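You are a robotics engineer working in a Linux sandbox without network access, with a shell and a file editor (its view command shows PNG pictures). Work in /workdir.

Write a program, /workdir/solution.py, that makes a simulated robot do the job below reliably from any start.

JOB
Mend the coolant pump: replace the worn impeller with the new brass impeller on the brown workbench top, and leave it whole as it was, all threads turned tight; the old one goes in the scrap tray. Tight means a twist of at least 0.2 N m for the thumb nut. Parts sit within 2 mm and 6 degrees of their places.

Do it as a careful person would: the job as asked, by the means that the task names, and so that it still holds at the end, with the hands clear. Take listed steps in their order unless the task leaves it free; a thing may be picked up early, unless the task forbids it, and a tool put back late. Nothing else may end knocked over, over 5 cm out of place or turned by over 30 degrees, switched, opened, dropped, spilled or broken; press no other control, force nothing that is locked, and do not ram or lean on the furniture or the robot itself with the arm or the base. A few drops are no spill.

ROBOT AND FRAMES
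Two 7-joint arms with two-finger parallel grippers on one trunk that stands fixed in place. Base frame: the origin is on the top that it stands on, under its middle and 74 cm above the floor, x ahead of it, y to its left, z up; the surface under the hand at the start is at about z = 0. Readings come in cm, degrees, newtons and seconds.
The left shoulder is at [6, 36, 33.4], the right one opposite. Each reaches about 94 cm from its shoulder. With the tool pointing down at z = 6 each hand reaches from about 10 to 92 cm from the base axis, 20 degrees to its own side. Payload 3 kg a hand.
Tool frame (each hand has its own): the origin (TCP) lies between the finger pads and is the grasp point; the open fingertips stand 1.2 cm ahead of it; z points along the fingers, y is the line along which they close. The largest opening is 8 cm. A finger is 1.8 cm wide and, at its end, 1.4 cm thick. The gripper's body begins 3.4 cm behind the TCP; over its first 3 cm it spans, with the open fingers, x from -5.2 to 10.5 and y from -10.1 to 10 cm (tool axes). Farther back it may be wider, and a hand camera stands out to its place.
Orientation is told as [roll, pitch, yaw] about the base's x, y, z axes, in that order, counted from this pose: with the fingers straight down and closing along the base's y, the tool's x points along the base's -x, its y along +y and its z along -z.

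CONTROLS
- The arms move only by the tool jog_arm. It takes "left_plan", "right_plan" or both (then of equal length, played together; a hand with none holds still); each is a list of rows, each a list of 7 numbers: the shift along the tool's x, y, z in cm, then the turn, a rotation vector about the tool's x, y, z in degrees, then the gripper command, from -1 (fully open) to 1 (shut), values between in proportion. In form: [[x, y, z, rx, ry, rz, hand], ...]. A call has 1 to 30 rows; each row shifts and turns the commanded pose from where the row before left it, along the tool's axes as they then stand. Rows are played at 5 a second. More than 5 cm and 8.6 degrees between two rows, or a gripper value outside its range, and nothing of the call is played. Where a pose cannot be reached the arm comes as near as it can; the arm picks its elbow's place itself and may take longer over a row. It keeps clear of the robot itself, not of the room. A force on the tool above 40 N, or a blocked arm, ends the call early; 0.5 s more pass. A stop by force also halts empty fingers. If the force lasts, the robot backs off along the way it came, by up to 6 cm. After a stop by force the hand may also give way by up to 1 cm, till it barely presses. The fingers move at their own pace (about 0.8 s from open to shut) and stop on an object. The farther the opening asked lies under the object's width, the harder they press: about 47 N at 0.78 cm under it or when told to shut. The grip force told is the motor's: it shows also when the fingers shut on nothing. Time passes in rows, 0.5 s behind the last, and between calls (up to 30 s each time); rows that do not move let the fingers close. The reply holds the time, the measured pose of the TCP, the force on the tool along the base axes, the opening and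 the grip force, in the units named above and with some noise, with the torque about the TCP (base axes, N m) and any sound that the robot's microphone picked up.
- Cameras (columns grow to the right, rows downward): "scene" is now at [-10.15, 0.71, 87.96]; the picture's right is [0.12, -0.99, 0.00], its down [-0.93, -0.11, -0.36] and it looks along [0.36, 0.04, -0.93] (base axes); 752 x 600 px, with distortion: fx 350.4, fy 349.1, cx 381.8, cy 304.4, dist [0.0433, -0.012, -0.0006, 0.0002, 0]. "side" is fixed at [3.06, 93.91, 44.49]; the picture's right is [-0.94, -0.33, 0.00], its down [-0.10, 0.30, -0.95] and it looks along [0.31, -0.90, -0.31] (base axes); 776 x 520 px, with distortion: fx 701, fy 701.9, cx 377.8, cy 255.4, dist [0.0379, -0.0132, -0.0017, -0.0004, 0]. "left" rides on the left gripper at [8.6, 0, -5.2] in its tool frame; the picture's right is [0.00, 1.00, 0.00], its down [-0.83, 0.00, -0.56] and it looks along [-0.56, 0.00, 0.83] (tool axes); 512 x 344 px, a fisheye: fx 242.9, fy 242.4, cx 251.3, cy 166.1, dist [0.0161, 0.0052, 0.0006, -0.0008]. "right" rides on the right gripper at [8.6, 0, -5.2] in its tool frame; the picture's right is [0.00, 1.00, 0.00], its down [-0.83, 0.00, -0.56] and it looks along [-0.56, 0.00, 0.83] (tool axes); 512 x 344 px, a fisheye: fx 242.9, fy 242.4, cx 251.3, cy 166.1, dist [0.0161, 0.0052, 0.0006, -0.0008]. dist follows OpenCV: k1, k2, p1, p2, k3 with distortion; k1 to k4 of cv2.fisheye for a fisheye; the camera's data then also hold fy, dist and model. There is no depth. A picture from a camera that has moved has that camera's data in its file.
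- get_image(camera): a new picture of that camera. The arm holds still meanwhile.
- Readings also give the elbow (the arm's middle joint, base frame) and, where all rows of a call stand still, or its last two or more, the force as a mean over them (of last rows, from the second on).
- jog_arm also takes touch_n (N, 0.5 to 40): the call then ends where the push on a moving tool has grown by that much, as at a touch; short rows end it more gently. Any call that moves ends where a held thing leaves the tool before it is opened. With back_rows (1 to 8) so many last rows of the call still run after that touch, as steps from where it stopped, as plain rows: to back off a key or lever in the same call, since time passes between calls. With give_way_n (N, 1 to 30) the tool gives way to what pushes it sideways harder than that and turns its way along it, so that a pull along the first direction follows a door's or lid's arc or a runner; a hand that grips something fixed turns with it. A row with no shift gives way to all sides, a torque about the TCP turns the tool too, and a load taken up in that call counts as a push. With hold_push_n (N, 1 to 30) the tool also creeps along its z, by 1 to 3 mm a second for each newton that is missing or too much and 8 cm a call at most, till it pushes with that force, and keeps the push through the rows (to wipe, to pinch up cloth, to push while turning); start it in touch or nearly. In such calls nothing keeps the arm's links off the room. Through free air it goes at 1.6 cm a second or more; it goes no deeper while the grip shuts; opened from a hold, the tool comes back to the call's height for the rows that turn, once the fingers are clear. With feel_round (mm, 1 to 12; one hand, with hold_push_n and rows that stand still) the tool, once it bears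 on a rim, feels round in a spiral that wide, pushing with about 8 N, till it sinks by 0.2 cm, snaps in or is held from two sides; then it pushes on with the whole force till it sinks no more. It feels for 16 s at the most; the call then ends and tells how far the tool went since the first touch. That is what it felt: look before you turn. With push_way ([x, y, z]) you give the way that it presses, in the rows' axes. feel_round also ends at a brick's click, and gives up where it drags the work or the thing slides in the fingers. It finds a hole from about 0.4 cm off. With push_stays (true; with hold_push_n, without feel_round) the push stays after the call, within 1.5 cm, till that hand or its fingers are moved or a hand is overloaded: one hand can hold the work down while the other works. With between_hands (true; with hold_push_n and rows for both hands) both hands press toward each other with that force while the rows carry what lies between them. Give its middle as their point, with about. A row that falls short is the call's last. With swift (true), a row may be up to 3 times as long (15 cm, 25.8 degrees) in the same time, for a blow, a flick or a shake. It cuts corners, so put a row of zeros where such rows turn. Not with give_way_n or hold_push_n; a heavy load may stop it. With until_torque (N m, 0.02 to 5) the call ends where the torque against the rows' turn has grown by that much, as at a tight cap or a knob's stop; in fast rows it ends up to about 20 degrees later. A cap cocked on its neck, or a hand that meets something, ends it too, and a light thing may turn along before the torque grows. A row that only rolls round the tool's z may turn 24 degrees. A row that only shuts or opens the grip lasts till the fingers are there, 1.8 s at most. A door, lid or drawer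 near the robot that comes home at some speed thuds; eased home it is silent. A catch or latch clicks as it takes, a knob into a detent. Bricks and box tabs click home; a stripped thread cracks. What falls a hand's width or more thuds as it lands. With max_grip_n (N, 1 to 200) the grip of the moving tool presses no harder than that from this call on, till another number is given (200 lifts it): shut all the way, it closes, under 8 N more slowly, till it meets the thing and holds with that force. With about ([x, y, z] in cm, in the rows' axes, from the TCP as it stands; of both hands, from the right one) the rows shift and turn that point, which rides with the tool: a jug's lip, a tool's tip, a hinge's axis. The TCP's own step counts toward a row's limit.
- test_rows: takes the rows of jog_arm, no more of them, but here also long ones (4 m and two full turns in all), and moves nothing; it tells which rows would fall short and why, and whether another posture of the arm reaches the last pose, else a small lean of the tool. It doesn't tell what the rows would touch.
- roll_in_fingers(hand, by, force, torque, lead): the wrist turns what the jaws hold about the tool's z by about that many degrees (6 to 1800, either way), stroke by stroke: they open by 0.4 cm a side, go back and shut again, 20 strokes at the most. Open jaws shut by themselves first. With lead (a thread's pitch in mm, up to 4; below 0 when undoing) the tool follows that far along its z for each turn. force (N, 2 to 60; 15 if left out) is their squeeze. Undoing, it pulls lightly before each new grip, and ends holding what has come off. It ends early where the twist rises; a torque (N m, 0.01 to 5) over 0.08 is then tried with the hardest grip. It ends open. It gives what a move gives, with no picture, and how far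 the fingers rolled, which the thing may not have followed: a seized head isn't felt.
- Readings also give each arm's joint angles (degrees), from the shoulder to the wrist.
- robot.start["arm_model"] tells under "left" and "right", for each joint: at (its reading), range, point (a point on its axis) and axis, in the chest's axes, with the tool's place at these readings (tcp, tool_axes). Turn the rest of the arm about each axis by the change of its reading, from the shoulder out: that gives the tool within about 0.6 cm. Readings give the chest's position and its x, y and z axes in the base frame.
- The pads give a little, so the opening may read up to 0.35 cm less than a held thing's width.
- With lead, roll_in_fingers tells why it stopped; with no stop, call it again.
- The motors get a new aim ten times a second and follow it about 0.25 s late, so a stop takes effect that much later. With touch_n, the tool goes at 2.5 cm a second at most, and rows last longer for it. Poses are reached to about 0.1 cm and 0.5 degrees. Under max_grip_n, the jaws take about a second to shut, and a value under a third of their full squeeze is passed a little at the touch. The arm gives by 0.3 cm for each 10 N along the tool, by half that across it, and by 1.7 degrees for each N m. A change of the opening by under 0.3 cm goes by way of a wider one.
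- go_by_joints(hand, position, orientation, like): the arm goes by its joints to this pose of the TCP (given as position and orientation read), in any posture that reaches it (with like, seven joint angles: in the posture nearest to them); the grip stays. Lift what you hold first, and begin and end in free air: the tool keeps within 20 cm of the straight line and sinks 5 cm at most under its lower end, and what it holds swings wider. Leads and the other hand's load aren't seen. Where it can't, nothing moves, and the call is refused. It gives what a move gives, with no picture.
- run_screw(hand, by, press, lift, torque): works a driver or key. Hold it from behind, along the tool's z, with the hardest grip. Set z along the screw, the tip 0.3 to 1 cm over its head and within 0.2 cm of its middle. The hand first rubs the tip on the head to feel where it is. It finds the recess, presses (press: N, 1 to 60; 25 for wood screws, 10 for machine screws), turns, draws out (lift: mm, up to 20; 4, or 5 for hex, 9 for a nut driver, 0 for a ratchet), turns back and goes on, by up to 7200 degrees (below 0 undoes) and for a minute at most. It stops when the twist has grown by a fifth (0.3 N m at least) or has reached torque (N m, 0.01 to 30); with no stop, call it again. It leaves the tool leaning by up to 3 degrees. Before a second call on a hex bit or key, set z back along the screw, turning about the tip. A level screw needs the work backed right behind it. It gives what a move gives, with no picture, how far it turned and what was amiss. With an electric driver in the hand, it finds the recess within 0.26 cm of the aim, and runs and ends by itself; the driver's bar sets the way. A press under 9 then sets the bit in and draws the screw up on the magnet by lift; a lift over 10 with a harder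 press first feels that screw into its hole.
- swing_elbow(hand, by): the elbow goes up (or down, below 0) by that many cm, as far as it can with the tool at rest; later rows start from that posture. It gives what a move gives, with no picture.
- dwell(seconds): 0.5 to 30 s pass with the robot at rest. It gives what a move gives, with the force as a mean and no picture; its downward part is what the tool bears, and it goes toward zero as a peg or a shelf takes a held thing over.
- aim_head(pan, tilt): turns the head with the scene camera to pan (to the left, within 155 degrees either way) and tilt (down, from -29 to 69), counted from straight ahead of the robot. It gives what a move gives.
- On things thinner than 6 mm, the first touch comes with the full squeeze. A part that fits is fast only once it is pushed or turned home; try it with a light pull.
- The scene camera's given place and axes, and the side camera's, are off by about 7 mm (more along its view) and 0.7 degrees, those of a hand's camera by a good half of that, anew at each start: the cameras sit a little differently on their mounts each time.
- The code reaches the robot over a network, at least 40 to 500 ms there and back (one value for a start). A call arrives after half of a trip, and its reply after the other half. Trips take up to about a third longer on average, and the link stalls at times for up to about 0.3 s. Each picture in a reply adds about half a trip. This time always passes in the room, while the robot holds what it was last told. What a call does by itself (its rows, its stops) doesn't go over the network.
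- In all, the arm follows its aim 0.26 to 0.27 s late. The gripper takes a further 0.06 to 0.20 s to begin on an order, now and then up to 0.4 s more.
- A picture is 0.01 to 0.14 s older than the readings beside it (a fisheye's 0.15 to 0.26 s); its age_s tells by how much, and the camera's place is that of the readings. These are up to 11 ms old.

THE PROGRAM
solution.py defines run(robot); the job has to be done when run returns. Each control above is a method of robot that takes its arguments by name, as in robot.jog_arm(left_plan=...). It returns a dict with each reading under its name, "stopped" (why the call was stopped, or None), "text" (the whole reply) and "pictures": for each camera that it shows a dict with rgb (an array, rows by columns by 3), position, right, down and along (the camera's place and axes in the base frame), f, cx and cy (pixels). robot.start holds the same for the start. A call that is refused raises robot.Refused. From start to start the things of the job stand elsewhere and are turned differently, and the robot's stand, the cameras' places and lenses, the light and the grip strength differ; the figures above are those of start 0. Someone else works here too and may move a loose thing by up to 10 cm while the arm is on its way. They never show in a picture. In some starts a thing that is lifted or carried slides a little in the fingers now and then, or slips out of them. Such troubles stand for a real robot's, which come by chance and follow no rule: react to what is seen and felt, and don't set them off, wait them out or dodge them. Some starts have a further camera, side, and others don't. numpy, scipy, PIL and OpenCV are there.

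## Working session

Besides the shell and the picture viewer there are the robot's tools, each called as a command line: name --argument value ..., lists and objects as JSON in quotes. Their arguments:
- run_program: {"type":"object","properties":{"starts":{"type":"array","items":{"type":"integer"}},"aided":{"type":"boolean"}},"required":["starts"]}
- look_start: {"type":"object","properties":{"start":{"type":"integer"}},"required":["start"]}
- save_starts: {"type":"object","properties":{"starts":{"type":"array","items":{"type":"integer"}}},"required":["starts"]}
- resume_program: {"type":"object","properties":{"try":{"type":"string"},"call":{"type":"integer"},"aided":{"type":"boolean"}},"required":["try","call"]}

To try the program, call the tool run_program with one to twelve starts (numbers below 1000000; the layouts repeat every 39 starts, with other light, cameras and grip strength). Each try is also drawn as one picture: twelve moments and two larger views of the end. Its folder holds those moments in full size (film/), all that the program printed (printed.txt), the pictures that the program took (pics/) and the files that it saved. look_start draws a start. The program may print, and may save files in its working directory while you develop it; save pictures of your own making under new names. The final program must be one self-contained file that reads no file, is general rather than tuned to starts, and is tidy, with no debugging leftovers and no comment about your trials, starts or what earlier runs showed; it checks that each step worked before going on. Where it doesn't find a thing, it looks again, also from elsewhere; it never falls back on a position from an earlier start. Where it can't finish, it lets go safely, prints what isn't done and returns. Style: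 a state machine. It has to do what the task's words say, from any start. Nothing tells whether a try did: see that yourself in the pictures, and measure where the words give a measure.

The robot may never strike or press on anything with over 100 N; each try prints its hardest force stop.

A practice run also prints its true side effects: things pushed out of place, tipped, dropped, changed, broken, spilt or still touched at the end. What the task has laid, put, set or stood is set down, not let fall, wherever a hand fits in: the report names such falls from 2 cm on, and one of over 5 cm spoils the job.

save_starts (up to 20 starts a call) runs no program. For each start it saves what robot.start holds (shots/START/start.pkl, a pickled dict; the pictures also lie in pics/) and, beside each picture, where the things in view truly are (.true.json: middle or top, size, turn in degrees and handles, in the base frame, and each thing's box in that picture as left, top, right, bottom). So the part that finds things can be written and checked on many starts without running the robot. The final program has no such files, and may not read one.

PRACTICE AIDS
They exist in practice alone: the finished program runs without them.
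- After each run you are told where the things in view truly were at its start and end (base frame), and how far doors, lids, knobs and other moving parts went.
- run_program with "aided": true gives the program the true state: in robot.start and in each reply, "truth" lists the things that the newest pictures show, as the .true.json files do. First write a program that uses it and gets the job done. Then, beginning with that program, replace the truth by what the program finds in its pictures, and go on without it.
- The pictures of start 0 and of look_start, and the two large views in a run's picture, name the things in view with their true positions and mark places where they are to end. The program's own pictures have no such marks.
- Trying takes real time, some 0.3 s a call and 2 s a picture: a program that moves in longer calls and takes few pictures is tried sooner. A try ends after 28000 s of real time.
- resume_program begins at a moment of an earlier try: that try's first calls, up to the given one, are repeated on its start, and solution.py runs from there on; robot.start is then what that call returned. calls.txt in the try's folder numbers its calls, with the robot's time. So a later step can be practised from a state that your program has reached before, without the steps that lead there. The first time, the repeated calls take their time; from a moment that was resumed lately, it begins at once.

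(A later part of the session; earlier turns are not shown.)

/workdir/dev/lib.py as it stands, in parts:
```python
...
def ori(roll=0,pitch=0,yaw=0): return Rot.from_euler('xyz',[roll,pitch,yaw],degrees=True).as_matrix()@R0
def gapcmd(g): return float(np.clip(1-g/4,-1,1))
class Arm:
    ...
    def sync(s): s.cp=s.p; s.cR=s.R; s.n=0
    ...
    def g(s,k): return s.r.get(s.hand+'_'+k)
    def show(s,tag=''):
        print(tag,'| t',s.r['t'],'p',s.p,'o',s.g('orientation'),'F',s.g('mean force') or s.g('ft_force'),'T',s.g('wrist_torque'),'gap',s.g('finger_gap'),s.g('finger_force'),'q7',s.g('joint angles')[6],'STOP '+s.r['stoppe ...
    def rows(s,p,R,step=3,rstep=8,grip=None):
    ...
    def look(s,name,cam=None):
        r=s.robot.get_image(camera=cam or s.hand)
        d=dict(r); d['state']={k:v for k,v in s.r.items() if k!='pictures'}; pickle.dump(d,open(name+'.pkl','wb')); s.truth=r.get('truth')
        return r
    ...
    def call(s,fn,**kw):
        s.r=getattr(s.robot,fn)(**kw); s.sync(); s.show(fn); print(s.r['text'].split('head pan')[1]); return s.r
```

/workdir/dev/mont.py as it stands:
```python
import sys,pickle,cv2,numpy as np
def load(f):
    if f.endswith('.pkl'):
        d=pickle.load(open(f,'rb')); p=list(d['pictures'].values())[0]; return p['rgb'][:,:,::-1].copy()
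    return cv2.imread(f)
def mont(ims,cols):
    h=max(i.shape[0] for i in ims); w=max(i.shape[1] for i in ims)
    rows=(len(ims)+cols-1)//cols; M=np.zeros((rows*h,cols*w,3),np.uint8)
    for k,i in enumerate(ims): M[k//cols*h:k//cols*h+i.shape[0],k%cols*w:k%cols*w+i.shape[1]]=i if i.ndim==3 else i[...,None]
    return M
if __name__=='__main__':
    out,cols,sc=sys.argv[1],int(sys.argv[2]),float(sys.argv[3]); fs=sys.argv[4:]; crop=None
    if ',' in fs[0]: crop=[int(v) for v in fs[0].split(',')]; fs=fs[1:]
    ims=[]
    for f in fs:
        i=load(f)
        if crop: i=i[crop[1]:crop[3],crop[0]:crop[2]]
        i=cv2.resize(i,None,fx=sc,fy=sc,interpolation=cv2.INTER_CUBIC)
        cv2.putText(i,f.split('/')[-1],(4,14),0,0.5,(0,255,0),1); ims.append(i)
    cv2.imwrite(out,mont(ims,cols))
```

```bash
cd /workdir; f=runs/015_start13/printed.txt; grep -v '^TEST' $f | cut -c1-200 | head -75; grep '^TEST' $f | cut -c1-520 | awk 'NR<=2||NR%3==0'; ls -la --time-style=full-iso runs/015_start*/printed.txt
```

```text
go [59.76 -0.32 42.  ] 0 | t 1.3 p [59.7  -0.35 42.03] o [0.0, 0.0, 0.0] F [0.4, 0.7, -0.4] T [-0.04, 0.03, -0.01] gap 8.01 0.1 q7 35.0 
      elbow [20.14, 26.7, 61.44] [29.8, 16.4, 5.1, 83.9, -1.5, 79.8, 35.0]
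go [ 37.78 -44.25  42.  ] 0 | t 2.6 p [ 37.88 -44.3   42.13] o [0.0, -0.1, 0.0] F [-0.2, 0.7, -0.8] T [0.02, 0.01, -0.01] gap 7.99 0.1 q7 -15.4 
      elbow [-8.59, -31.72, 62.38] [-16.0, -42.3, 1.1, 143.8, 0.8, 78.5, -15.4]
go [ 23.24 -69.87  42.  ] -60 | t 5.8 p [ 23.35 -69.87  41.96] o [-0.2, 0.2, -60.0] F [0.7, -0.2, 1.0] T [0.0, 0.02, 0.02] gap 7.99 0.1 q7 5.9 
      elbow [-3.54, -30.25, 64.11] [-42.9, -33.8, -16.1, 136.9, -9.3, 76.2, 5.9]
go [ 22.5 -20.   42. ] -90 | t 10.8 p [ 22.52 -20.14  42.  ] o [0.0, 0.1, -90.2] F [-0.4, 0.1, -0.6] T [-0.02, -0.03, -0.01] gap 8.01 0.1 q7 -15.0 
      elbow [9.97, 26.15, 64.38] [46.5, 4.7, 28.2, 100.3, -2.2, 75.6, -15.0]
go [ 22.5 -20.   24. ] -90 | t 12.5 p [ 22.48 -20.08  23.74] o [-0.2, 0.1, -90.0] F [0.7, 0.3, 0.6] T [0.01, -0.03, -0.01] gap 8.01 0.1 q7 -10.9 
      elbow [13.36, 22.54, 62.03] [47.1, 13.9, 27.5, 117.0, -8.0, 51.0, -10.9]
go [ 26.5 -20.   18. ] 0 | t 13.8 p [ 22.99 -20.1   23.18] o [-0.2, 0.0, -79.3] F [0.3, 0.2, 0.8] T [-0.01, -0.05, -0.02] gap 8.01 0.2 q7 -0.8 
      elbow [13.19, 22.38, 62.13] [48.0, 14.5, 26.1, 117.0, -8.0, 50.3, -0.8]
go [ 22.5 -24.   18. ] -90 | t 17.0 p [ 18.39 -16.84  23.28] o [0.3, 0.1, -168.4] F [-0.3, 0.4, -0.1] T [-0.04, 0.03, 0.01] gap 8.01 0.0 q7 -86.8 
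      elbow [11.06, 25.24, 64.15] [39.0, 7.8, 38.3, 126.5, -6.7, 47.2, -86.8]
go [ 18.5 -20.   18. ] -180 | t 18.1 p [ 18.37 -16.85  23.27] o [0.2, 0.1, -168.2] F [0.1, 0.1, 0.0] T [-0.04, -0.01, -0.01] gap 8.01 0.1 q7 -86.6 
      elbow [11.06, 25.24, 64.15] [39.1, 7.8, 38.2, 126.5, -6.7, 47.3, -86.6]
go [ 21.81 -16.06  18.  ] -260 | t 19.2 p [ 18.38 -16.85  23.27] o [0.2, 0.1, -168.2] F [-0.6, -0.8, -0.6] T [-0.02, -0.01, -0.03] gap 8.01 0.1 q7 -86.6 
      elbow [11.06, 25.24, 64.15] [39.1, 7.8, 38.2, 126.5, -6.7, 47.3, -86.6]
go [ 22.5 -20.   22. ] -90 | t 23.1 p [ 20.86 -16.28  25.84] o [-0.1, -0.2, -57.6] F [-0.1, -0.6, -0.8] T [-0.04, -0.02, 0.03] gap 8.01 0.0 q7 18.8 
      elbow [10.07, 26.35, 63.88] [43.3, 4.7, 31.2, 125.0, -3.1, 50.7, 18.8]
go [ 22.5 -14.8  16. ] -90 | t 28.6 p [ 17.97 -11.72  19.7 ] o [-0.1, -0.3, -57.7] F [-0.3, -0.9, -0.3] T [0.01, -0.02, 0.0] gap 8.01 0.0 q7 19.7 
      elbow [9.08, 27.33, 64.86] [43.8, 2.5, 32.0, 138.2, -2.1, 39.3, 19.7]
joints [ 22.5 -14.8  14. ] dt 1.4 | t 30.0 p [ 22.58 -14.78  13.95] o [0.0, 0.1, -90.0] F [0.0, -0.5, -0.8] T [0.02, -0.01, -0.02] gap 8.01 0.1 q7 -1.6 
joints [ 22.8 -14.8  13. ] dt 0.9 | t 30.9 p [ 22.78 -14.85  12.97] o [0.0, 0.0, -90.0] F [0.2, 0.2, -0.9] T [0.01, -0.02, 0.03] gap 8.01 0.2 q7 -0.8 
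joints [ 23.1 -14.8  12. ] dt 0.9 | t 31.8 p [ 23.1  -14.77  12.03] o [0.0, 0.1, -89.9] F [-0.2, 0.7, 0.2] T [0.01, 0.01, 0.0] gap 8.01 0.1 q7 -0.2 
go [ 22.5 -14.8  11. ] -90 | t 33.1 p [ 22.5  -14.78  10.98] o [0.0, 0.1, -89.9] F [0.6, -1.0, -0.3] T [0.0, 0.01, -0.01] gap 3.55 0.1 q7 1.5 
      elbow [19.58, 21.48, 59.34] [31.5, 24.7, 38.9, 129.4, -27.9, 34.2, 1.5]
go [ 22.5  -14.8    9.65] -90 | t 34.0 p [ 22.53 -14.82   9.68] o [0.0, 0.1, -90.0] F [0.0, -0.1, -0.2] T [-0.02, -0.01, 0.05] gap 3.55 0.0 q7 2.7 
      elbow [19.77, 20.98, 58.44] [32.8, 26.5, 37.3, 129.0, -29.8, 33.0, 2.7]
shut | t 35.3 p [ 22.51 -14.81   9.69] o [0.0, 0.1, -90.0] F [-0.28, 0.04, 0.5] T [0.04, -0.06, -0.04] gap 2.6 47.0 q7 2.7 
undo | t 36.1 p [ 22.51 -14.81   9.69] o [0.0, 0.1, -88.1] F [-1.3, -0.5, 1.1] T [0.05, -0.07, -0.1] gap 2.6 47.1 q7 4.3 
undo | t 37.0 p [ 22.51 -14.81   9.69] o [0.0, 0.1, -86.0] F [-0.6, 0.3, -0.5] T [0.03, 0.03, -0.04] gap 2.6 46.7 q7 6.3 
undo | t 37.9 p [ 22.51 -14.81   9.69] o [0.0, 0.1, -84.1] F [0.9, 0.1, 0.3] T [-0.03, 0.01, -0.03] gap 2.6 47.4 q7 7.9 
undo | t 38.8 p [ 22.51 -14.81   9.69] o [0.0, 0.1, -82.1] F [-0.1, 0.6, -0.6] T [0.02, 0.04, -0.01] gap 2.6 47.4 q7 9.7 
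undo | t 39.6 p [ 22.51 -14.81   9.69] o [0.0, 0.1, -80.0] F [0.2, 0.9, 2.7] T [0.04, -0.02, -0.02] gap 2.6 47.3 q7 11.6 
undo | t 40.5 p [ 22.51 -14.81   9.69] o [0.0, 0.1, -78.2] F [-0.6, 1.3, 3.1] T [0.03, 0.01, -0.07] gap 2.6 47.0 q7 13.1 
undo | t 41.4 p [ 22.51 -14.81   9.69] o [0.0, 0.1, -73.1] F [0.3, -0.1, 0.7] T [0.0, 0.0, -0.02] gap 2.6 47.3 q7 17.6 
undo | t 42.3 p [ 22.51 -14.81   9.69] o [0.0, 0.1, -67.9] F [0.0, 0.0, 1.0] T [0.03, 0.05, -0.05] gap 2.6 46.7 q7 22.2 
undo | t 43.1 p [ 22.51 -14.81   9.69] o [0.0, 0.1, -63.0] F [0.2, -0.1, -0.1] T [0.0, 0.0, -0.04] gap 2.6 47.1 q7 26.6 
undo | t 44.0 p [ 22.51 -14.81   9.7 ] o [0.0, 0.1, -58.0] F [-1.0, 0.7, 2.0] T [-0.02, -0.03, -0.04] gap 2.6 47.3 q7 31.0 
undo | t 44.9 p [ 22.51 -14.81   9.7 ] o [0.0, 0.1, -53.2] F [0.0, 0.9, 2.8] T [-0.01, -0.02, -0.01] gap 2.6 46.6 q7 35.2 
undo | t 45.7 p [ 22.51 -14.81   9.7 ] o [0.0, 0.1, -47.9] F [-1.2, -3.3, -0.3] T [0.01, 0.0, -0.02] gap 2.6 47.2 q7 40.0 
undo | t 46.6 p [ 22.51 -14.81   9.7 ] o [0.0, 0.1, -42.9] F [-0.1, -1.3, 0.2] T [0.03, -0.02, 0.01] gap 2.6 46.9 q7 44.4 
undo | t 47.5 p [ 22.51 -14.81   9.7 ] o [0.0, 0.1, -38.2] F [-1.4, -0.5, 0.6] T [-0.01, -0.02, -0.01] gap 2.6 47.2 q7 48.6 
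tight | t 48.3 p [ 22.51 -14.81   9.7 ] o [0.0, 0.1, -43.0] F [3.6, -0.1, 0.4] T [0.02, -0.01, 0.02] gap 2.6 47.0 q7 44.4 
tight | t 49.2 p [ 22.51 -14.81   9.7 ] o [0.0, 0.1, -47.7] F [2.5, -2.2, 0.1] T [-0.01, 0.0, 0.03] gap 2.6 47.5 q7 40.1 
tight | t 50.1 p [ 22.51 -14.81   9.7 ] o [0.1, 0.1, -52.9] F [2.6, 3.0, 2.8] T [0.01, 0.03, 0.04] gap 2.6 46.9 q7 35.5 
tight | t 51.0 p [ 22.51 -14.81   9.7 ] o [0.0, 0.1, -57.9] F [-0.5, 0.9, 2.9] T [0.03, 0.01, -0.01] gap 2.6 47.3 q7 31.0 
tight | t 51.8 p [ 22.51 -14.81   9.7 ] o [0.0, 0.1, -61.0] F [-0.2, 0.6, 3.7] T [-0.02, 0.03, 0.03] gap 2.6 46.5 q7 28.2 
tight | t 52.7 p [ 22.51 -14.81   9.69] o [0.0, 0.1, -63.7] F [0.0, 1.4, 3.3] T [0.02, -0.03, 0.01] gap 2.6 47.0 q7 25.8 
tight | t 53.5 p [ 22.51 -14.81   9.69] o [0.0, 0.1, -66.8] F [0.1, 3.2, 2.8] T [-0.06, 0.07, 0.03] gap 2.6 46.7 q7 23.0 
tight | t 54.4 p [ 22.51 -14.81   9.69] o [0.0, 0.1, -69.8] F [0.0, 1.0, 3.5] T [-0.01, 0.03, 0.07] gap 2.6 47.1 q7 20.4 
tight | t 55.3 p [ 22.51 -14.81   9.69] o [0.0, 0.1, -73.1] F [1.2, 2.2, 3.5] T [0.03, 0.0, 0.05] gap 2.6 47.2 q7 17.4 
tight | t 56.2 p [ 22.51 -14.81   9.69] o [0.0, 0.1, -75.9] F [0.5, 0.9, 2.8] T [-0.02, 0.01, 0.08] gap 2.6 46.8 q7 14.9 
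tight | t 57.0 p [ 22.51 -14.81   9.69] o [0.0, 0.1, -78.7] F [-0.2, -0.5, -0.4] T [0.0, -0.02, 0.14] gap 2.6 46.9 q7 12.4 
tight | t 57.9 p [ 22.51 -14.81   9.69] o [0.0, 0.1, -82.1] F [0.4, 0.3, 1.0] T [0.0, 0.01, 0.09] gap 2.6 46.7 q7 9.4 
tight | t 58.8 p [ 22.51 -14.81   9.69] o [0.0, 0.1, -84.9] F [-0.4, 1.3, 2.4] T [0.01, 0.04, 0.1] gap 2.6 46.4 q7 6.9 
tight | t 59.6 p [ 22.51 -14.81   9.69] o [0.0, 0.1, -87.6] F [-1.9, 0.5, 2.6] T [0.03, 0.02, 0.12] gap 2.6 47.1 q7 4.4 
tight | t 60.5 p [ 22.51 -14.81   9.69] o [0.0, 0.1, -90.8] F [-0.1, 1.0, 2.6] T [-0.02, -0.02, 0.11] gap 2.6 47.2 q7 1.6 
tight | t 61.4 p [ 22.51 -14.81   9.69] o [0.0, 0.1, -93.7] F [-0.5, 0.4, 2.4] T [-0.01, 0.04, 0.14] gap 2.6 47.3 q7 -0.9 
tight | t 62.2 p [ 22.51 -14.81   9.69] o [0.0, 0.1, -96.8] F [-1.4, 0.8, 2.2] T [0.0, 0.01, 0.12] gap 2.6 47.1 q7 -3.7 
tight | t 63.1 p [ 22.51 -14.81   9.69] o [0.0, 0.1, -99.9] F [-1.6, 0.1, 4.5] T [0.0, -0.03, 0.14] gap 2.6 47.3 q7 -6.5 
tight | t 64.0 p [ 22.51 -14.81   9.69] o [0.0, 0.1, -102.8] F [-0.8, 0.7, 3.3] T [0.03, -0.04, 0.15] gap 2.6 46.8 q7 -9.0 
tight | t 64.8 p [ 22.51 -14.81   9.68] o [0.0, 0.1, -105.6] F [0.5, -1.2, -0.4] T [0.04, 0.06, 0.19] gap 2.6 47.2 q7 -11.6 
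tight | t 65.7 p [ 22.51 -14.81   9.68] o [0.1, 0.1, -108.5] F [-0.8, 0.2, 0.5] T [-0.05, 0.03, 0.23] gap 2.6 47.2 q7 -14.1 
tight | t 66.6 p [ 22.51 -14.81   9.68] o [0.1, 0.1, -111.7] F [-0.7, -0.2, 0.2] T [-0.05, -0.04, 0.15] gap 2.6 47.2 q7 -16.9 
tight | t 67.4 p [ 22.51 -14.81   9.68] o [0.0, 0.1, -114.7] F [-0.1, 1.1, -0.3] T [-0.01, -0.05, 0.19] gap 2.6 46.8 q7 -19.6 
tight | t 68.3 p [ 22.51 -14.81   9.68] o [0.0, 0.1, -117.4] F [0.2, 1.7, 1.6] T [-0.03, 0.05, 0.16] gap 2.6 47.3 q7 -22.1 
tight | t 69.2 p [ 22.52 -14.8    9.68] o [0.0, 0.1, -120.3] F [-1.2, 0.0, 1.6] T [0.02, -0.06, 0.24] gap 2.6 47.2 q7 -24.6 
tight | t 70.0 p [ 22.51 -14.81   9.68] o [0.0, 0.1, -123.5] F [-0.8, 1.9, 3.5] T [-0.04, -0.02, 0.28] gap 2.6 46.9 q7 -27.5 
tight | t 70.9 p [ 22.51 -14.81   9.68] o [0.0, 0.1, -126.5] F [-0.2, 0.0, 0.5] T [-0.02, 0.01, 0.24] gap 2.6 46.5 q7 -30.2 
tight | t 71.8 p [ 22.52 -14.8    9.68] o [0.0, 0.1, -129.4] F [-0.4, 0.8, 1.3] T [-0.08, -0.04, 0.2] gap 2.59 46.9 q7 -32.8 
tight | t 72.6 p [ 22.53 -14.79   9.68] o [0.0, 0.1, -132.7] F [-0.2, 0.1, 0.0] T [0.02, -0.05, 0.21] gap 2.59 46.7 q7 -35.7 
tight | t 73.5 p [ 22.53 -14.79   9.69] o [0.0, 0.1, -135.6] F [0.0, 2.3, 0.5] T [0.03, 0.01, 0.1] gap 2.59 47.0 q7 -38.3 
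tight | t 74.3 p [ 22.51 -14.81   9.68] o [0.0, 0.1, -138.7] F [-0.6, 2.5, 4.4] T [-0.03, 0.03, 0.1] gap 2.58 46.6 q7 -41.0 
TEST 0 -180 -264 25 {'stopped': None, 'left hand would fall short': "row 22, 23, 24, 25 (row 22: the arm would meet the robot's body; short by 0.9 cm and 6.0 degrees; no clear posture reaches the last pose from here; it does with the tool turned by [30.0, -3.0, 0.0] degrees about the base axes)", 'pictures': {}} left hand would fall short: row 22, 23, 24, 25 (row 22: the arm would meet the robot's body; short by 0.9 cm and 6.0 degrees; no clear posture reaches the last pose from here; it does with the tool turned b
TEST 0 -150 -234 21  left hand would fall short: row 19, 20, 21 (row 19: the arm would meet the robot's body; short by 3.5 cm and 0.0 degrees; no clear posture reaches the last pose from here)
TEST 0 -120 -204 18  left hand would fall short: row 12, 13, 14, 15, 16, 17, 18 (row 12: the arm would meet the robot's body; short by 1.2 cm and 6.0 degrees; no clear posture reaches the last pose from here)
TEST 0 -30 -114 7  left hand would fall short: row 4, 5, 6, 7 (row 4: the arm would meet the robot's body; short by 1.9 cm and 2.0 degrees; no clear posture reaches the last pose from here; it does with the tool turned by [4.0, -30.0, 0.0] degrees about the base axes)
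TEST 0 60 -24 12  left hand would fall short: row 1, 2, 3, 4, 5, 6, 7, 8, 9, 10, 11, 12 (row 1: the arm would meet the other arm; short by 2.8 cm and 7.0 degrees; no clear posture reaches the last pose from here)
TEST -20 -150 -234 22  left hand would fall short: row 20, 21, 22 (row 20: the arm would meet the robot's body; short by 3.5 cm and 0.0 degrees; no clear posture reaches the last pose from here)
TEST -20 -60 -144 11  left hand would fall short: row 6, 7, 8, 9, 10, 11 (row 6: the arm would meet the robot's body; short by 0.9 cm and 2.0 degrees; no clear posture reaches the last pose from here)
TEST -20 30 -54 9  left hand would fall short: row 1, 2, 3, 4, 5, 6, 7, 8, 9 (row 1: the arm would meet the other arm; short by 5.0 cm and 6.0 degrees; no clear posture reaches the last pose from here)
TEST 25 -180 -264 25  left hand would fall short: row 17, 18, 19, 20, 21, 22, 23, 24, 25 (row 17: the arm would meet the robot's body; short by 1.5 cm and 9.0 degrees; no clear posture reaches the last pose from here)
TEST 25 -90 -174 14  left hand would fall short: row 1, 2, 6, 7, 8, 9, 10, 11, 12, 13, 14 (row 1: the arm would meet the other arm; short by 2.6 cm and 8.0 degrees; no clear posture reaches the last pose from here; it does with the tool turned by [21.0, 17.0, 13.0] degrees about the base axes)
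TEST 25 0 -84 7  left hand would fall short: row 1, 2, 3, 4, 5, 6, 7 (row 1: the arm would meet the other arm; short by 5.1 cm and 6.0 degrees; no clear posture reaches the last pose from here; it does with the tool turned by [8.0, -11.0, -6.0] degrees about the base axes)
TEST 25 90 6 16  left hand would fall short: row 1, 2, 3, 4, 5, 6, 7, 8, 13, 14, 15, 16 (row 1: the arm would meet the other arm; short by 1.4 cm and 6.0 degrees; no clear posture reaches the last pose from here)
-rw-r--r-- 1 agent agent 18120 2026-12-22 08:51:39.591933661 +0000 runs/015_start13/printed.txt
-rw-r--r-- 1 agent agent 12787 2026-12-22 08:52:06.565774431 +0000 runs/015_start14/printed.txt
-rw-r--r-- 1 agent agent 13859 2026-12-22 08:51:35.944949925 +0000 runs/015_start38/printed.txt
-rw-r--r-- 1 agent agent 16219 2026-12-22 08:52:02.324902219 +0000 runs/015_start9/printed.txt
```

```bash
cd /workdir; for s in 9 38 14; do f=runs/015_start$s/printed.txt; echo == $s; grep '^go\|^joints' $f | cut -c1-110 | sed -n 4,14p;  grep '^TEST' $f | sed -e "s/{.*}//" -e 's/left hand would fall short: row [0-9, ]*//' -e 's/no clear posture reaches the last pose from here/NCP/' -e 's/degrees about the base axes//' | cut -c1-170 | awk -v s=$s 's==9||NR<=10'; done
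```

```text
== 9
go [ 30.  -19.5  42. ] -45 | t 10.3 p [ 29.93 -19.5   42.16] o [0.2, -0.2, -45.2] F [0.9, 0.6, 0.7] T [0.05, 0
go [ 30.  -19.5  24. ] -45 | t 12.1 p [ 29.86 -19.58  24.19] o [0.1, -0.2, -45.0] F [0.1, 0.1, 0.3] T [0.01, 0
go [ 32.83 -16.67  18.  ] 45 | t 15.7 p [ 32.77 -16.64  18.05] o [0.2, 0.0, 45.2] F [-0.9, -0.7, -0.2] T [0.0,
go [ 32.83 -22.33  18.  ] -45 | t 19.3 p [ 32.67 -22.34  17.96] o [0.1, 0.0, -45.1] F [-0.8, 0.0, -0.3] T [0.0
go [ 27.17 -22.33  18.  ] -135 | t 22.9 p [ 27.26 -22.33  17.92] o [0.0, 0.0, -135.0] F [0.3, 0.3, 0.1] T [-0.
go [ 26.72 -17.21  18.  ] -215 | t 26.1 p [ 26.66 -17.24  17.93] o [-0.1, 0.0, 144.7] F [-0.1, -0.3, -0.2] T [
go [ 30.  -19.5  22. ] -45 | t 31.9 p [ 29.95 -19.51  21.94] o [-0.2, 0.0, -45.0] F [0.0, 0.7, 0.5] T [0.0, -0
go [ 26.32 -15.82  16.  ] -45 | t 41.2 p [ 26.34 -15.87  16.06] o [-0.2, -0.1, -44.9] F [-0.6, 0.5, -0.1] T [0
joints [ 26.32 -15.82  14.  ] dt 1.1 | t 42.3 p [ 26.33 -15.82  13.94] o [-0.2, 0.0, -44.9] F [0.4, 0.0, -0.1]
joints [ 26.62 -15.82  13.  ] dt 1.0 | t 43.3 p [ 26.58 -15.83  13.01] o [-0.2, 0.0, -44.9] F [0.5, -0.5, -0.4
joints [ 26.92 -15.82  12.  ] dt 1.1 | t 44.4 p [ 26.97 -15.82  12.03] o [-0.2, 0.0, -44.9] F [0.3, -0.4, -0.1
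TEST 0 -180 -266 4  (row 1: joint 1, 7 at its end (1 is at the shoulder); short by 5.5 cm and 32.0 degrees; another posture of the arm reaches the last pose)
TEST 0 -150 -236 27  every row is in reach
TEST 0 -120 -206 24  every row is in reach
TEST 0 -90 -176 20  every row is in reach
TEST 0 -60 -146 16  (row 15: the arm would meet the robot's body; short by 0.8 cm and 0.0 degrees; NCP; it does with the tool turned by [12.0, 8.0, 0.0] )
TEST 0 -30 -116 12  (row 11: the arm would meet the robot's body; short by 0.6 cm and 0.0 degrees; NCP; it does with the tool turned by [6.0, 14.0, 0.0] )
TEST 0 0 -86 9  every row is in reach
TEST 0 30 -56 7  (row 7: the arm would meet the robot's body; short by 2.4 cm and 0.0 degrees; NCP; it does with the tool turned by [-8.0, 12.0, 0.0] )
TEST 0 60 -26 7  (row 7: the arm would meet the robot's body; short by 2.4 cm and 0.0 degrees; NCP; it does with the tool turned by [6.0, 14.0, 0.0] )
TEST 0 90 4 10  every row is in reach
TEST -20 -180 -266 4  (row 1: the arm would meet the other arm; short by 10.2 cm and 64.0 degrees; another posture of the arm reaches the last pose)
TEST -20 -150 -236 27  every row is in reach
TEST -20 -120 -206 24  every row is in reach
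TEST -20 -90 -176 20  every row is in reach
TEST -20 -60 -146 16  every row is in reach
TEST -20 -30 -116 13  (row 12: the arm would meet the robot's body; short by 2.1 cm and 0.0 degrees; NCP; it does with the tool turned by [6.0, 13.0, -5.0] )
TEST -20 0 -86 9  (row 6: the arm would meet the robot's body; short by 0.7 cm and 1.0 degrees; another posture of the arm reaches the last pose)
TEST -20 30 -56 7  (row 5: the arm would meet the robot's body; short by 0.4 cm and 0.0 degrees; NCP; it does with the tool turned by [6.0, 28.0, -7.0] )
TEST -20 60 -26 8  (row 5: the arm would meet the robot's body; short by 4.5 cm and 5.0 degrees; NCP; it does with the tool turned by [13.0, 27.0, 0.0] )
TEST -20 90 4 10  (row 2: the arm would meet the other arm; short by 1.5 cm and 3.0 degrees; another posture of the arm reaches the last pose)
TEST 25 -180 -266 4  (row 1: the arm would meet the robot's body; short by 3.1 cm and 15.0 degrees; NCP; it does with the tool turned by [-1.0, 14.0, -6.0] )
TEST 25 -150 -236 28  (row 24: the arm would meet the robot's body; short by 0.7 cm and 5.0 degrees; NCP; it does with the tool turned by [-8.0, 11.0, -6.0] )
TEST 25 -120 -206 24  (row 20: the arm would meet the robot's body; short by 1.1 cm and 7.0 degrees; NCP; it does with the tool turned by [-4.0, 14.0, -4.0] )
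TEST 25 -90 -176 20  (row 7: the arm would meet the other arm; short by 0.3 cm and 1.0 degrees; another posture of the arm reaches the last pose)
TEST 25 -60 -146 16  (row 6: the arm would meet the other arm; short by 1.8 cm and 6.0 degrees; NCP; it does with the tool turned by [11.0, 8.0, 6.0] )
TEST 25 -30 -116 13  (row 3: the arm would meet the other arm; short by 1.1 cm and 3.0 degrees; another posture of the arm reaches the last pose)
TEST 25 0 -86 9  (row 2: the arm would meet the other arm; short by 0.7 cm and 1.0 degrees; another posture of the arm reaches the last pose)
TEST 25 30 -56 7  (row 4: the arm would meet the other arm; short by 1.5 cm and 2.0 degrees; another posture of the arm reaches the last pose)
TEST 25 60 -26 7  every row is in reach
TEST 25 90 4 10  every row is in reach
== 38
go [ 30.  -19.5  42. ] -45 | t 8.9 p [ 29.97 -19.64  42.02] o [0.3, -0.2, -45.2] F [-0.3, 0.8, 0.1] T [0.01, -
go [ 30.  -19.5  24. ] -45 | t 10.5 p [ 29.93 -19.57  23.98] o [0.2, -0.1, -45.1] F [0.8, -0.2, 0.9] T [0.01, 
go [ 32.83 -16.67  18.  ] 45 | t 13.6 p [ 32.81 -16.71  17.94] o [0.2, 0.0, 45.1] F [-0.3, -0.9, -0.3] T [-0.0
go [ 32.83 -22.33  18.  ] -45 | t 16.7 p [ 32.8  -22.4   17.95] o [-0.1, 0.0, -45.1] F [0.0, -1.0, -0.1] T [-0
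go [ 27.17 -22.33  18.  ] -135 | t 19.8 p [ 27.21 -22.39  17.98] o [0.2, -0.1, -135.1] F [0.2, 0.9, -0.5] T [-
go [ 26.72 -17.21  18.  ] -215 | t 22.5 p [ 26.79 -17.23  18.01] o [0.0, -0.1, 144.9] F [-1.7, -0.7, 0.2] T [0
go [ 30.  -19.5  22. ] -45 | t 27.6 p [ 29.9  -19.5   21.94] o [0.1, -0.1, -44.7] F [-0.1, -0.9, 0.2] T [-0.02
go [ 18.4 -10.9  22. ] -75 | t 31.2 p [ 18.37 -10.93  21.81] o [0.3, 0.0, -75.4] F [-0.5, 0.7, -0.6] T [-0.03,
go [ 19.81 -16.22   9.  ] -75 | t 32.6 p [ 19.55 -16.25   8.94] o [0.1, 0.0, -75.2] F [0.4, -0.3, 1.1] T [0.04
go [ 18.4 -10.9  22. ] -75 | t 34.2 p [ 18.34 -11.01  21.76] o [0.1, -0.2, -75.2] F [0.2, -1.2, 0.8] T [0.0, -
go [ 26.32 -15.82  16.  ] -45 | t 35.6 p [ 26.4  -15.95  15.96] o [0.1, 0.4, -44.9] F [0.0, -0.5, -0.4] T [-0.
TEST 0 -180 -255 4  (row 1: the arm would meet the robot's body; short by 2.4 cm and 23.0 degrees; another posture of the arm reaches the last pose)
TEST 0 -150 -225 26  every row is in reach
TEST 0 -120 -195 22  every row is in reach
TEST 0 -90 -165 19  every row is in reach
TEST 0 -60 -135 15  every row is in reach
TEST 0 -30 -105 11  every row is in reach
TEST 0 0 -75 7  every row is in reach
TEST 0 30 -45 6  every row is in reach
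TEST 0 60 -15 7  every row is in reach
TEST 0 90 15 11  every row is in reach
== 14
go [ 27.5 -15.   42. ] -90 | t 11.1 p [ 27.55 -14.96  42.11] o [0.2, 0.0, -90.1] F [0.5, 0.4, -0.5] T [0.0, -0
go [ 27.5 -15.   24. ] -90 | t 12.9 p [ 27.47 -15.03  23.95] o [0.1, 0.0, -89.9] F [0.9, -0.2, 0.1] T [0.03, 0
go [ 31.5 -15.   18. ] 0 | t 16.5 p [ 31.5  -15.02  18.03] o [0.1, 0.0, 0.0] F [0.5, -0.5, -0.7] T [-0.01, 0.0
go [ 27.5 -19.   18. ] -90 | t 20.1 p [ 27.51 -18.84  18.04] o [-0.2, 0.2, -90.2] F [-0.6, 0.3, 0.0] T [0.01, 
go [ 23.5 -15.   18. ] -180 | t 23.7 p [ 23.57 -14.92  18.04] o [0.2, 0.1, 179.7] F [0.8, 0.0, 0.6] T [0.02, 0
go [ 26.81 -11.06  18.  ] -260 | t 26.9 p [ 26.92 -11.07  17.95] o [0.1, 0.2, 99.7] F [0.6, -0.1, 0.1] T [0.0,
go [ 27.5 -15.   22. ] -90 | t 32.5 p [ 27.64 -14.97  21.96] o [-0.1, -0.1, -89.8] F [-0.7, -0.9, 0.7] T [0.02
go [27.2  5.2 22. ] -55 | t 42.6 p [27.16  5.1  21.92] o [0.0, -0.4, -55.3] F [0.3, -0.7, 0.5] T [0.02, 0.03, 
go [30.32  0.67  9.  ] -55 | t 44.2 p [30.34  0.71  9.06] o [0.1, 0.2, -55.4] F [-0.2, 0.5, -0.1] T [0.04, 0.0
go [27.2  5.2 22. ] -55 | t 46.4 p [27.25  5.5  21.98] o [0.1, -0.1, -55.4] F [0.4, -0.1, 0.6] T [-0.03, 0.02,
go [27.5 -9.8 16. ] -90 | t 48.2 p [27.92 -9.86 15.82] o [-0.2, 0.0, -89.7] F [0.2, -0.8, -0.4] T [0.02, 0.0, 
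TEST 0 -180 -235 22  every row is in reach
TEST 0 -150 -205 18  every row is in reach
TEST 0 -120 -175 14  every row is in reach
TEST 0 -90 -145 10  every row is in reach
TEST 0 -60 -115 7  every row is in reach
TEST 0 -30 -85 6  every row is in reach
TEST 0 0 -55 8  every row is in reach
TEST 0 30 -25 12  every row is in reach
TEST 0 60 5 15  every row is in reach
TEST 0 90 35 19  every row is in reach
```

```bash
cd /workdir; python dev/mont.py my/a.png 2 1 runs/015_start{13,38}/s{0,1}.pkl
```

```text
(no output)
```

View /workdir/my/a.png

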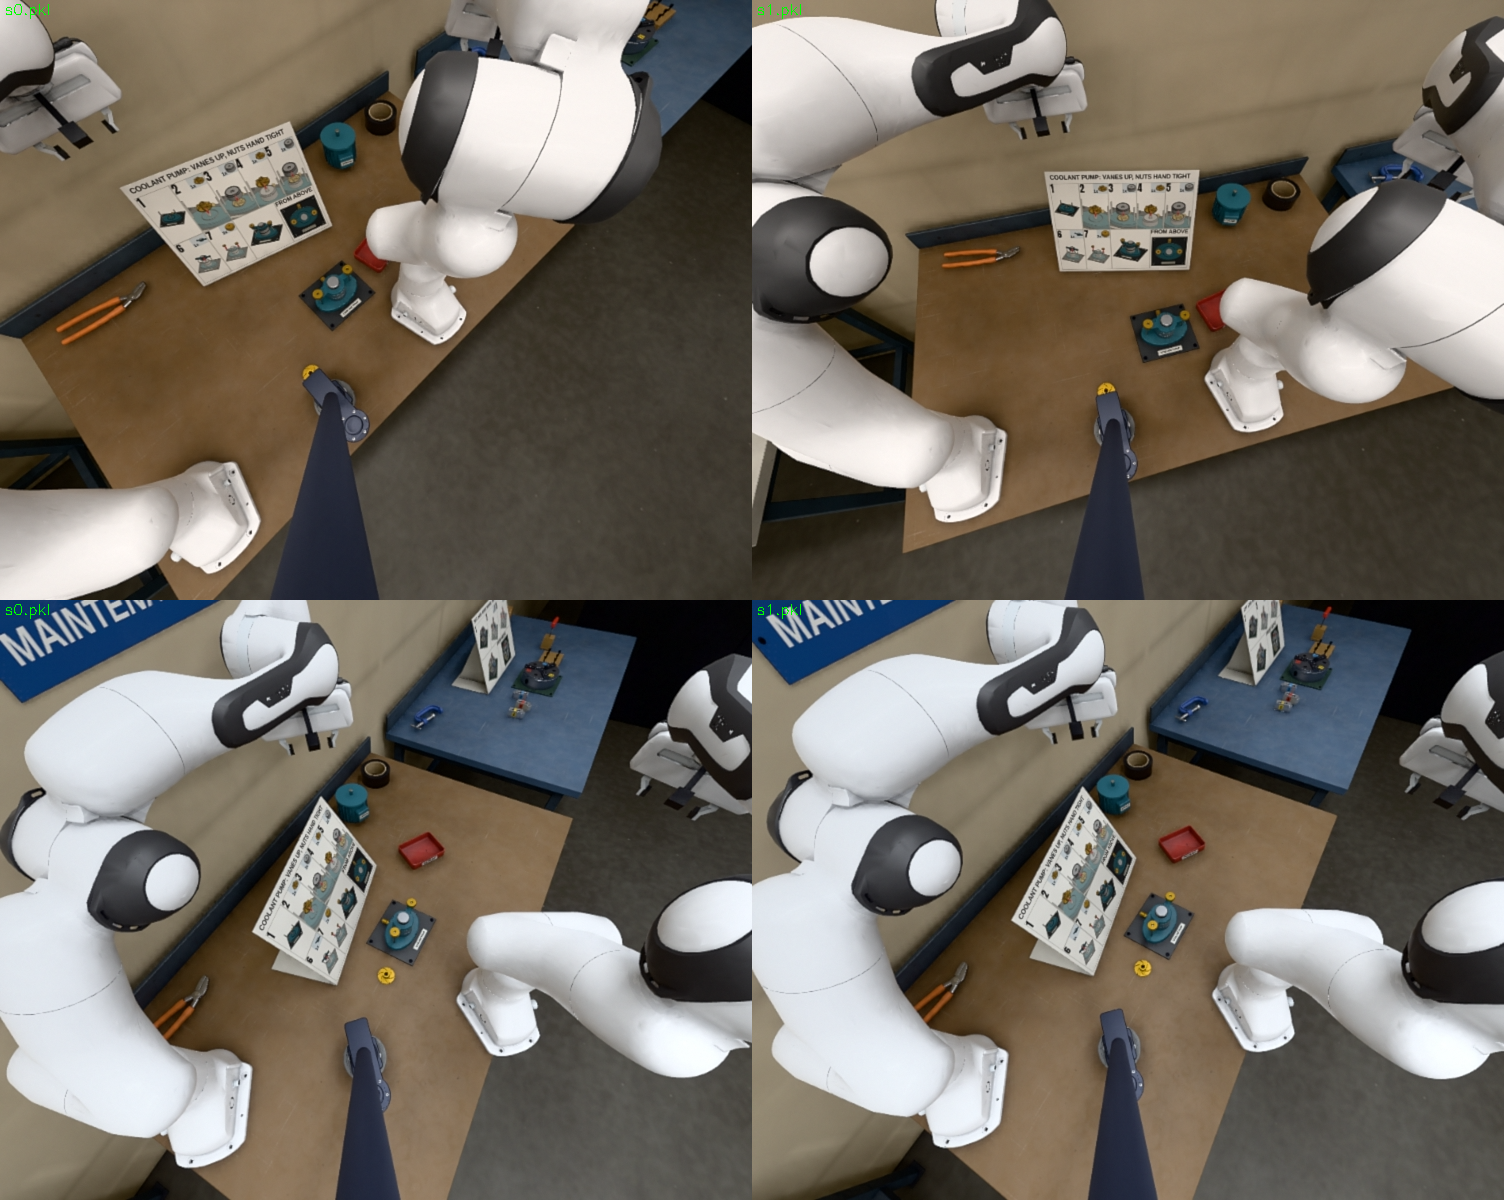

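```bash
cd /workdir; cat >> dev/lib.py <<'E'
def polar(a,p,yaw,pitch=0,step=4):
    b=np.array([6,36 if a.hand=='left' else -36.]); p=np.array(p,float)
    def pol(q): d=q[:2]-b; return np.array([np.hypot(*d),np.degrees(np.arctan2(d[1],d[0])),q[2]])
    A=np.r_[pol(a.cp),a.yaw,a.pitch]; B=np.r_[pol(p),yaw,pitch]
    n=int(max(1,np.ceil(np.linalg.norm([B[0]-A[0],np.radians(B[1]-A[1])*max(A[0],B[0]),B[2]-A[2]])/step),np.ceil(np.hypot(*(B-A)[3:])/(2*step))))
    rows=[];P,R=a.cp,a.cR
    for i in range(1,n+1):
        c=A+(B-A)*i/n; Q=np.r_[b+c[0]*np.array([np.cos(np.radians(c[1])),np.sin(np.radians(c[1]))]),c[2]]; S=ori(0,c[4],c[3])
        rows.append([float(v) for v in [*(R.T@(Q-P)),*Rot.from_matrix(R.T@S).as_rotvec(degrees=True),a.grip]]); P,R=Q,S
    return rows
def go(a,p,yaw,pitch=0,**kw):
    rows=polar(a,p,yaw,pitch)+[[0,0,0,0,0,0,a.grip]]
    for i in range(0,len(rows),30):
        a.r=a.robot.jog_arm(**{a.hand+'_plan':rows[i:i+30]},**kw)
    a.cp=np.array(p,float); a.cR=ori(0,pitch,yaw); a.yaw=yaw; a.pitch=pitch
    a.show(f'go {np.round(p,2)} {yaw:.0f}')
    if np.linalg.norm(a.p-a.cp)>.6: print('   SHORT',[l for l in a.r['text'].split('\n') if not l.startswith(('left_','right_','chest','head'))],list(a.r)); joints(a,False)
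def joints(a,canon=True):
    q=list(a.g('joint angles')); s=1 if a.hand=='right' else -1; d=a.cp[:2]-[6,-36*s]; az=np.degrees(np.arctan2(d[1],d[0]))
    if canon: q[0]=s*az; q[2]=q[4]=0; q[6]=s*(az-a.yaw)
    t=a.r['t']; a.r=a.robot.go_by_joints(hand=a.hand,position=list(map(float,a.cp)),orientation=[0,a.pitch,(a.yaw+180)%360-180],like=list(map(float,q)))
    a.show(f'joints dt {a.r["t"]-t:.1f}'); print('      elbow',a.g('elbow'),a.g('joint angles'))
def short(t):
    import re
    s=t.get('left hand would fall short') or t.get('right hand would fall short')
    return re.sub(r'^row [0-9, ]*','',s).replace('no clear posture reaches the last pose from here','NCP').replace('the arm would meet','')[:150] if s else 'ok'
E
cat > solution.py <<'E'
import sys; sys.path.insert(0,'/workdir/dev')
from lib import *
def run(robot):
    T=robot.start['truth']; g=lambda n:[t for t in T if t['name']==n]
    c=g('suction cover')[0]; P=np.r_[c['centre'][:2],0]; py=c['yaw']; u=np.array([np.cos(np.radians(py)),np.sin(np.radians(py)),0])
    I=np.r_[[t for t in g('brass impeller') if t['centre'][2]<2][0]['centre'][:2],0]
    a=Arm(robot,'left'); b=Arm(robot,'right')
    for h in (a,b):
        h.yaw=0;h.pitch=0; go(h,np.r_[h.cp[:2],42],0)
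    az=np.arctan2(P[1]+36,P[0]-6)-np.pi
    go(b,[6+50*np.cos(az),-36+50*np.sin(az),50],np.degrees(az)); joints(b)
    r=robot.aim_head(pan=-20,tilt=65); a.look('s1','scene')
    go(a,P+[0,0,42],py); joints(a)
    for k,(dy,z,off) in enumerate(((0,24,0),(60,18,3),(0,18,3),(-60,18,3))):
        y=py+dy; x=ori(0,0,y)[:,0]; go(a,P+[0,0,z]-off*x,y); a.look(f'p{k}')
    go(a,P+[0,0,16],py)
    for nm,q in (('near',P-5.2*u+[0,0,9.6]),('far',P+5.2*u+[0,0,9.6]),('c8',P+[0,0,8.3]),('c4',P+[0,0,3.9])):
        for s in (1,-1):
            rows=polar(a,q,py,step=6); t=robot.test_rows(left_plan=rows+[[0,0,0,0,0,-s*8,0]]*25); print('RANGE',nm,s,len(rows),short(t))
    az=np.degrees(np.arctan2(I[1]-36,I[0]-6))
    if np.hypot(*I[:2])<14:
      go(a,I+[8,0,24],az)
      for pitch in (0,-15,-25,25):
        for tw in range(-180,106,20):
            R=ori(0,pitch,az+tw); H=I+[0,0,2.2]-10*R[:,2]
            rows=polar(a,H,az+tw,pitch,step=6)+[[0,0,5,0,0,0,0],[0,0,5,0,0,0,0]]
            print('TEST',pitch,round(az+tw),len(rows),short(robot.test_rows(left_plan=rows)))
    N=P-5.2*u
    go(a,N+[0,0,16],py); a.grip=gapcmd(3.6); go(a,N+[0,0,11],py); go(a,N+[0,0,9.65],py)
    J=lambda rows,**k:setattr(a,'r',robot.jog_arm(left_plan=rows,**k))
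    def nut(): a.look('n'); print('    nut',[t['yaw'] for t in a.truth if t['name']=='thumb nut' and np.linalg.norm(t['centre'][:2]-N[:2])<1],'orig',py)
    J([[0,0,0,0,0,0,1]],max_grip_n=60); a.show('shut')
    J([[0,0,0,0,0,-2,1]]*10,until_torque=0.15); a.show('undo'); nut()
    J([[0,0,0,0,0,-10,1]]*5); a.show('undo'); nut()
    for tq in (0.1,0.15,0.2,0.25,0.3,0.4):
        J([[0,0,0,0,0,0,gapcmd(3.6)]]); J([[0,0,0,0,0,0,1]])
        J([[0,0,0,0,0,2,1]]*30,until_torque=tq); a.show(f'tight {tq}'); nut()
    J([[0,0,0,0,0,0,gapcmd(3.6)]]); a.sync(); a.yaw=py+(a.g('orientation')[2]-py+270)%360-270; go(a,N+[0,0,9.65],py)
    J([[0,0,0,0,0,0,1]]); J([[0,0,0,0,0,-10,1]]*7); nut(); J([[0,0,0,0,0,0,gapcmd(3.6)]]); J([[0,0,0,0,0,10,gapcmd(3.6)]]*7)
    a.call('roll_in_fingers',hand='left',by=200,force=20,torque=0.3,lead=1.0); nut()
    a.call('roll_in_fingers',hand='left',by=100,force=40,torque=0.5,lead=1.0); nut()
    J([[0,0,-4,0,0,0,gapcmd(3.6)]]*3)
E
```

```text
(no output)
```

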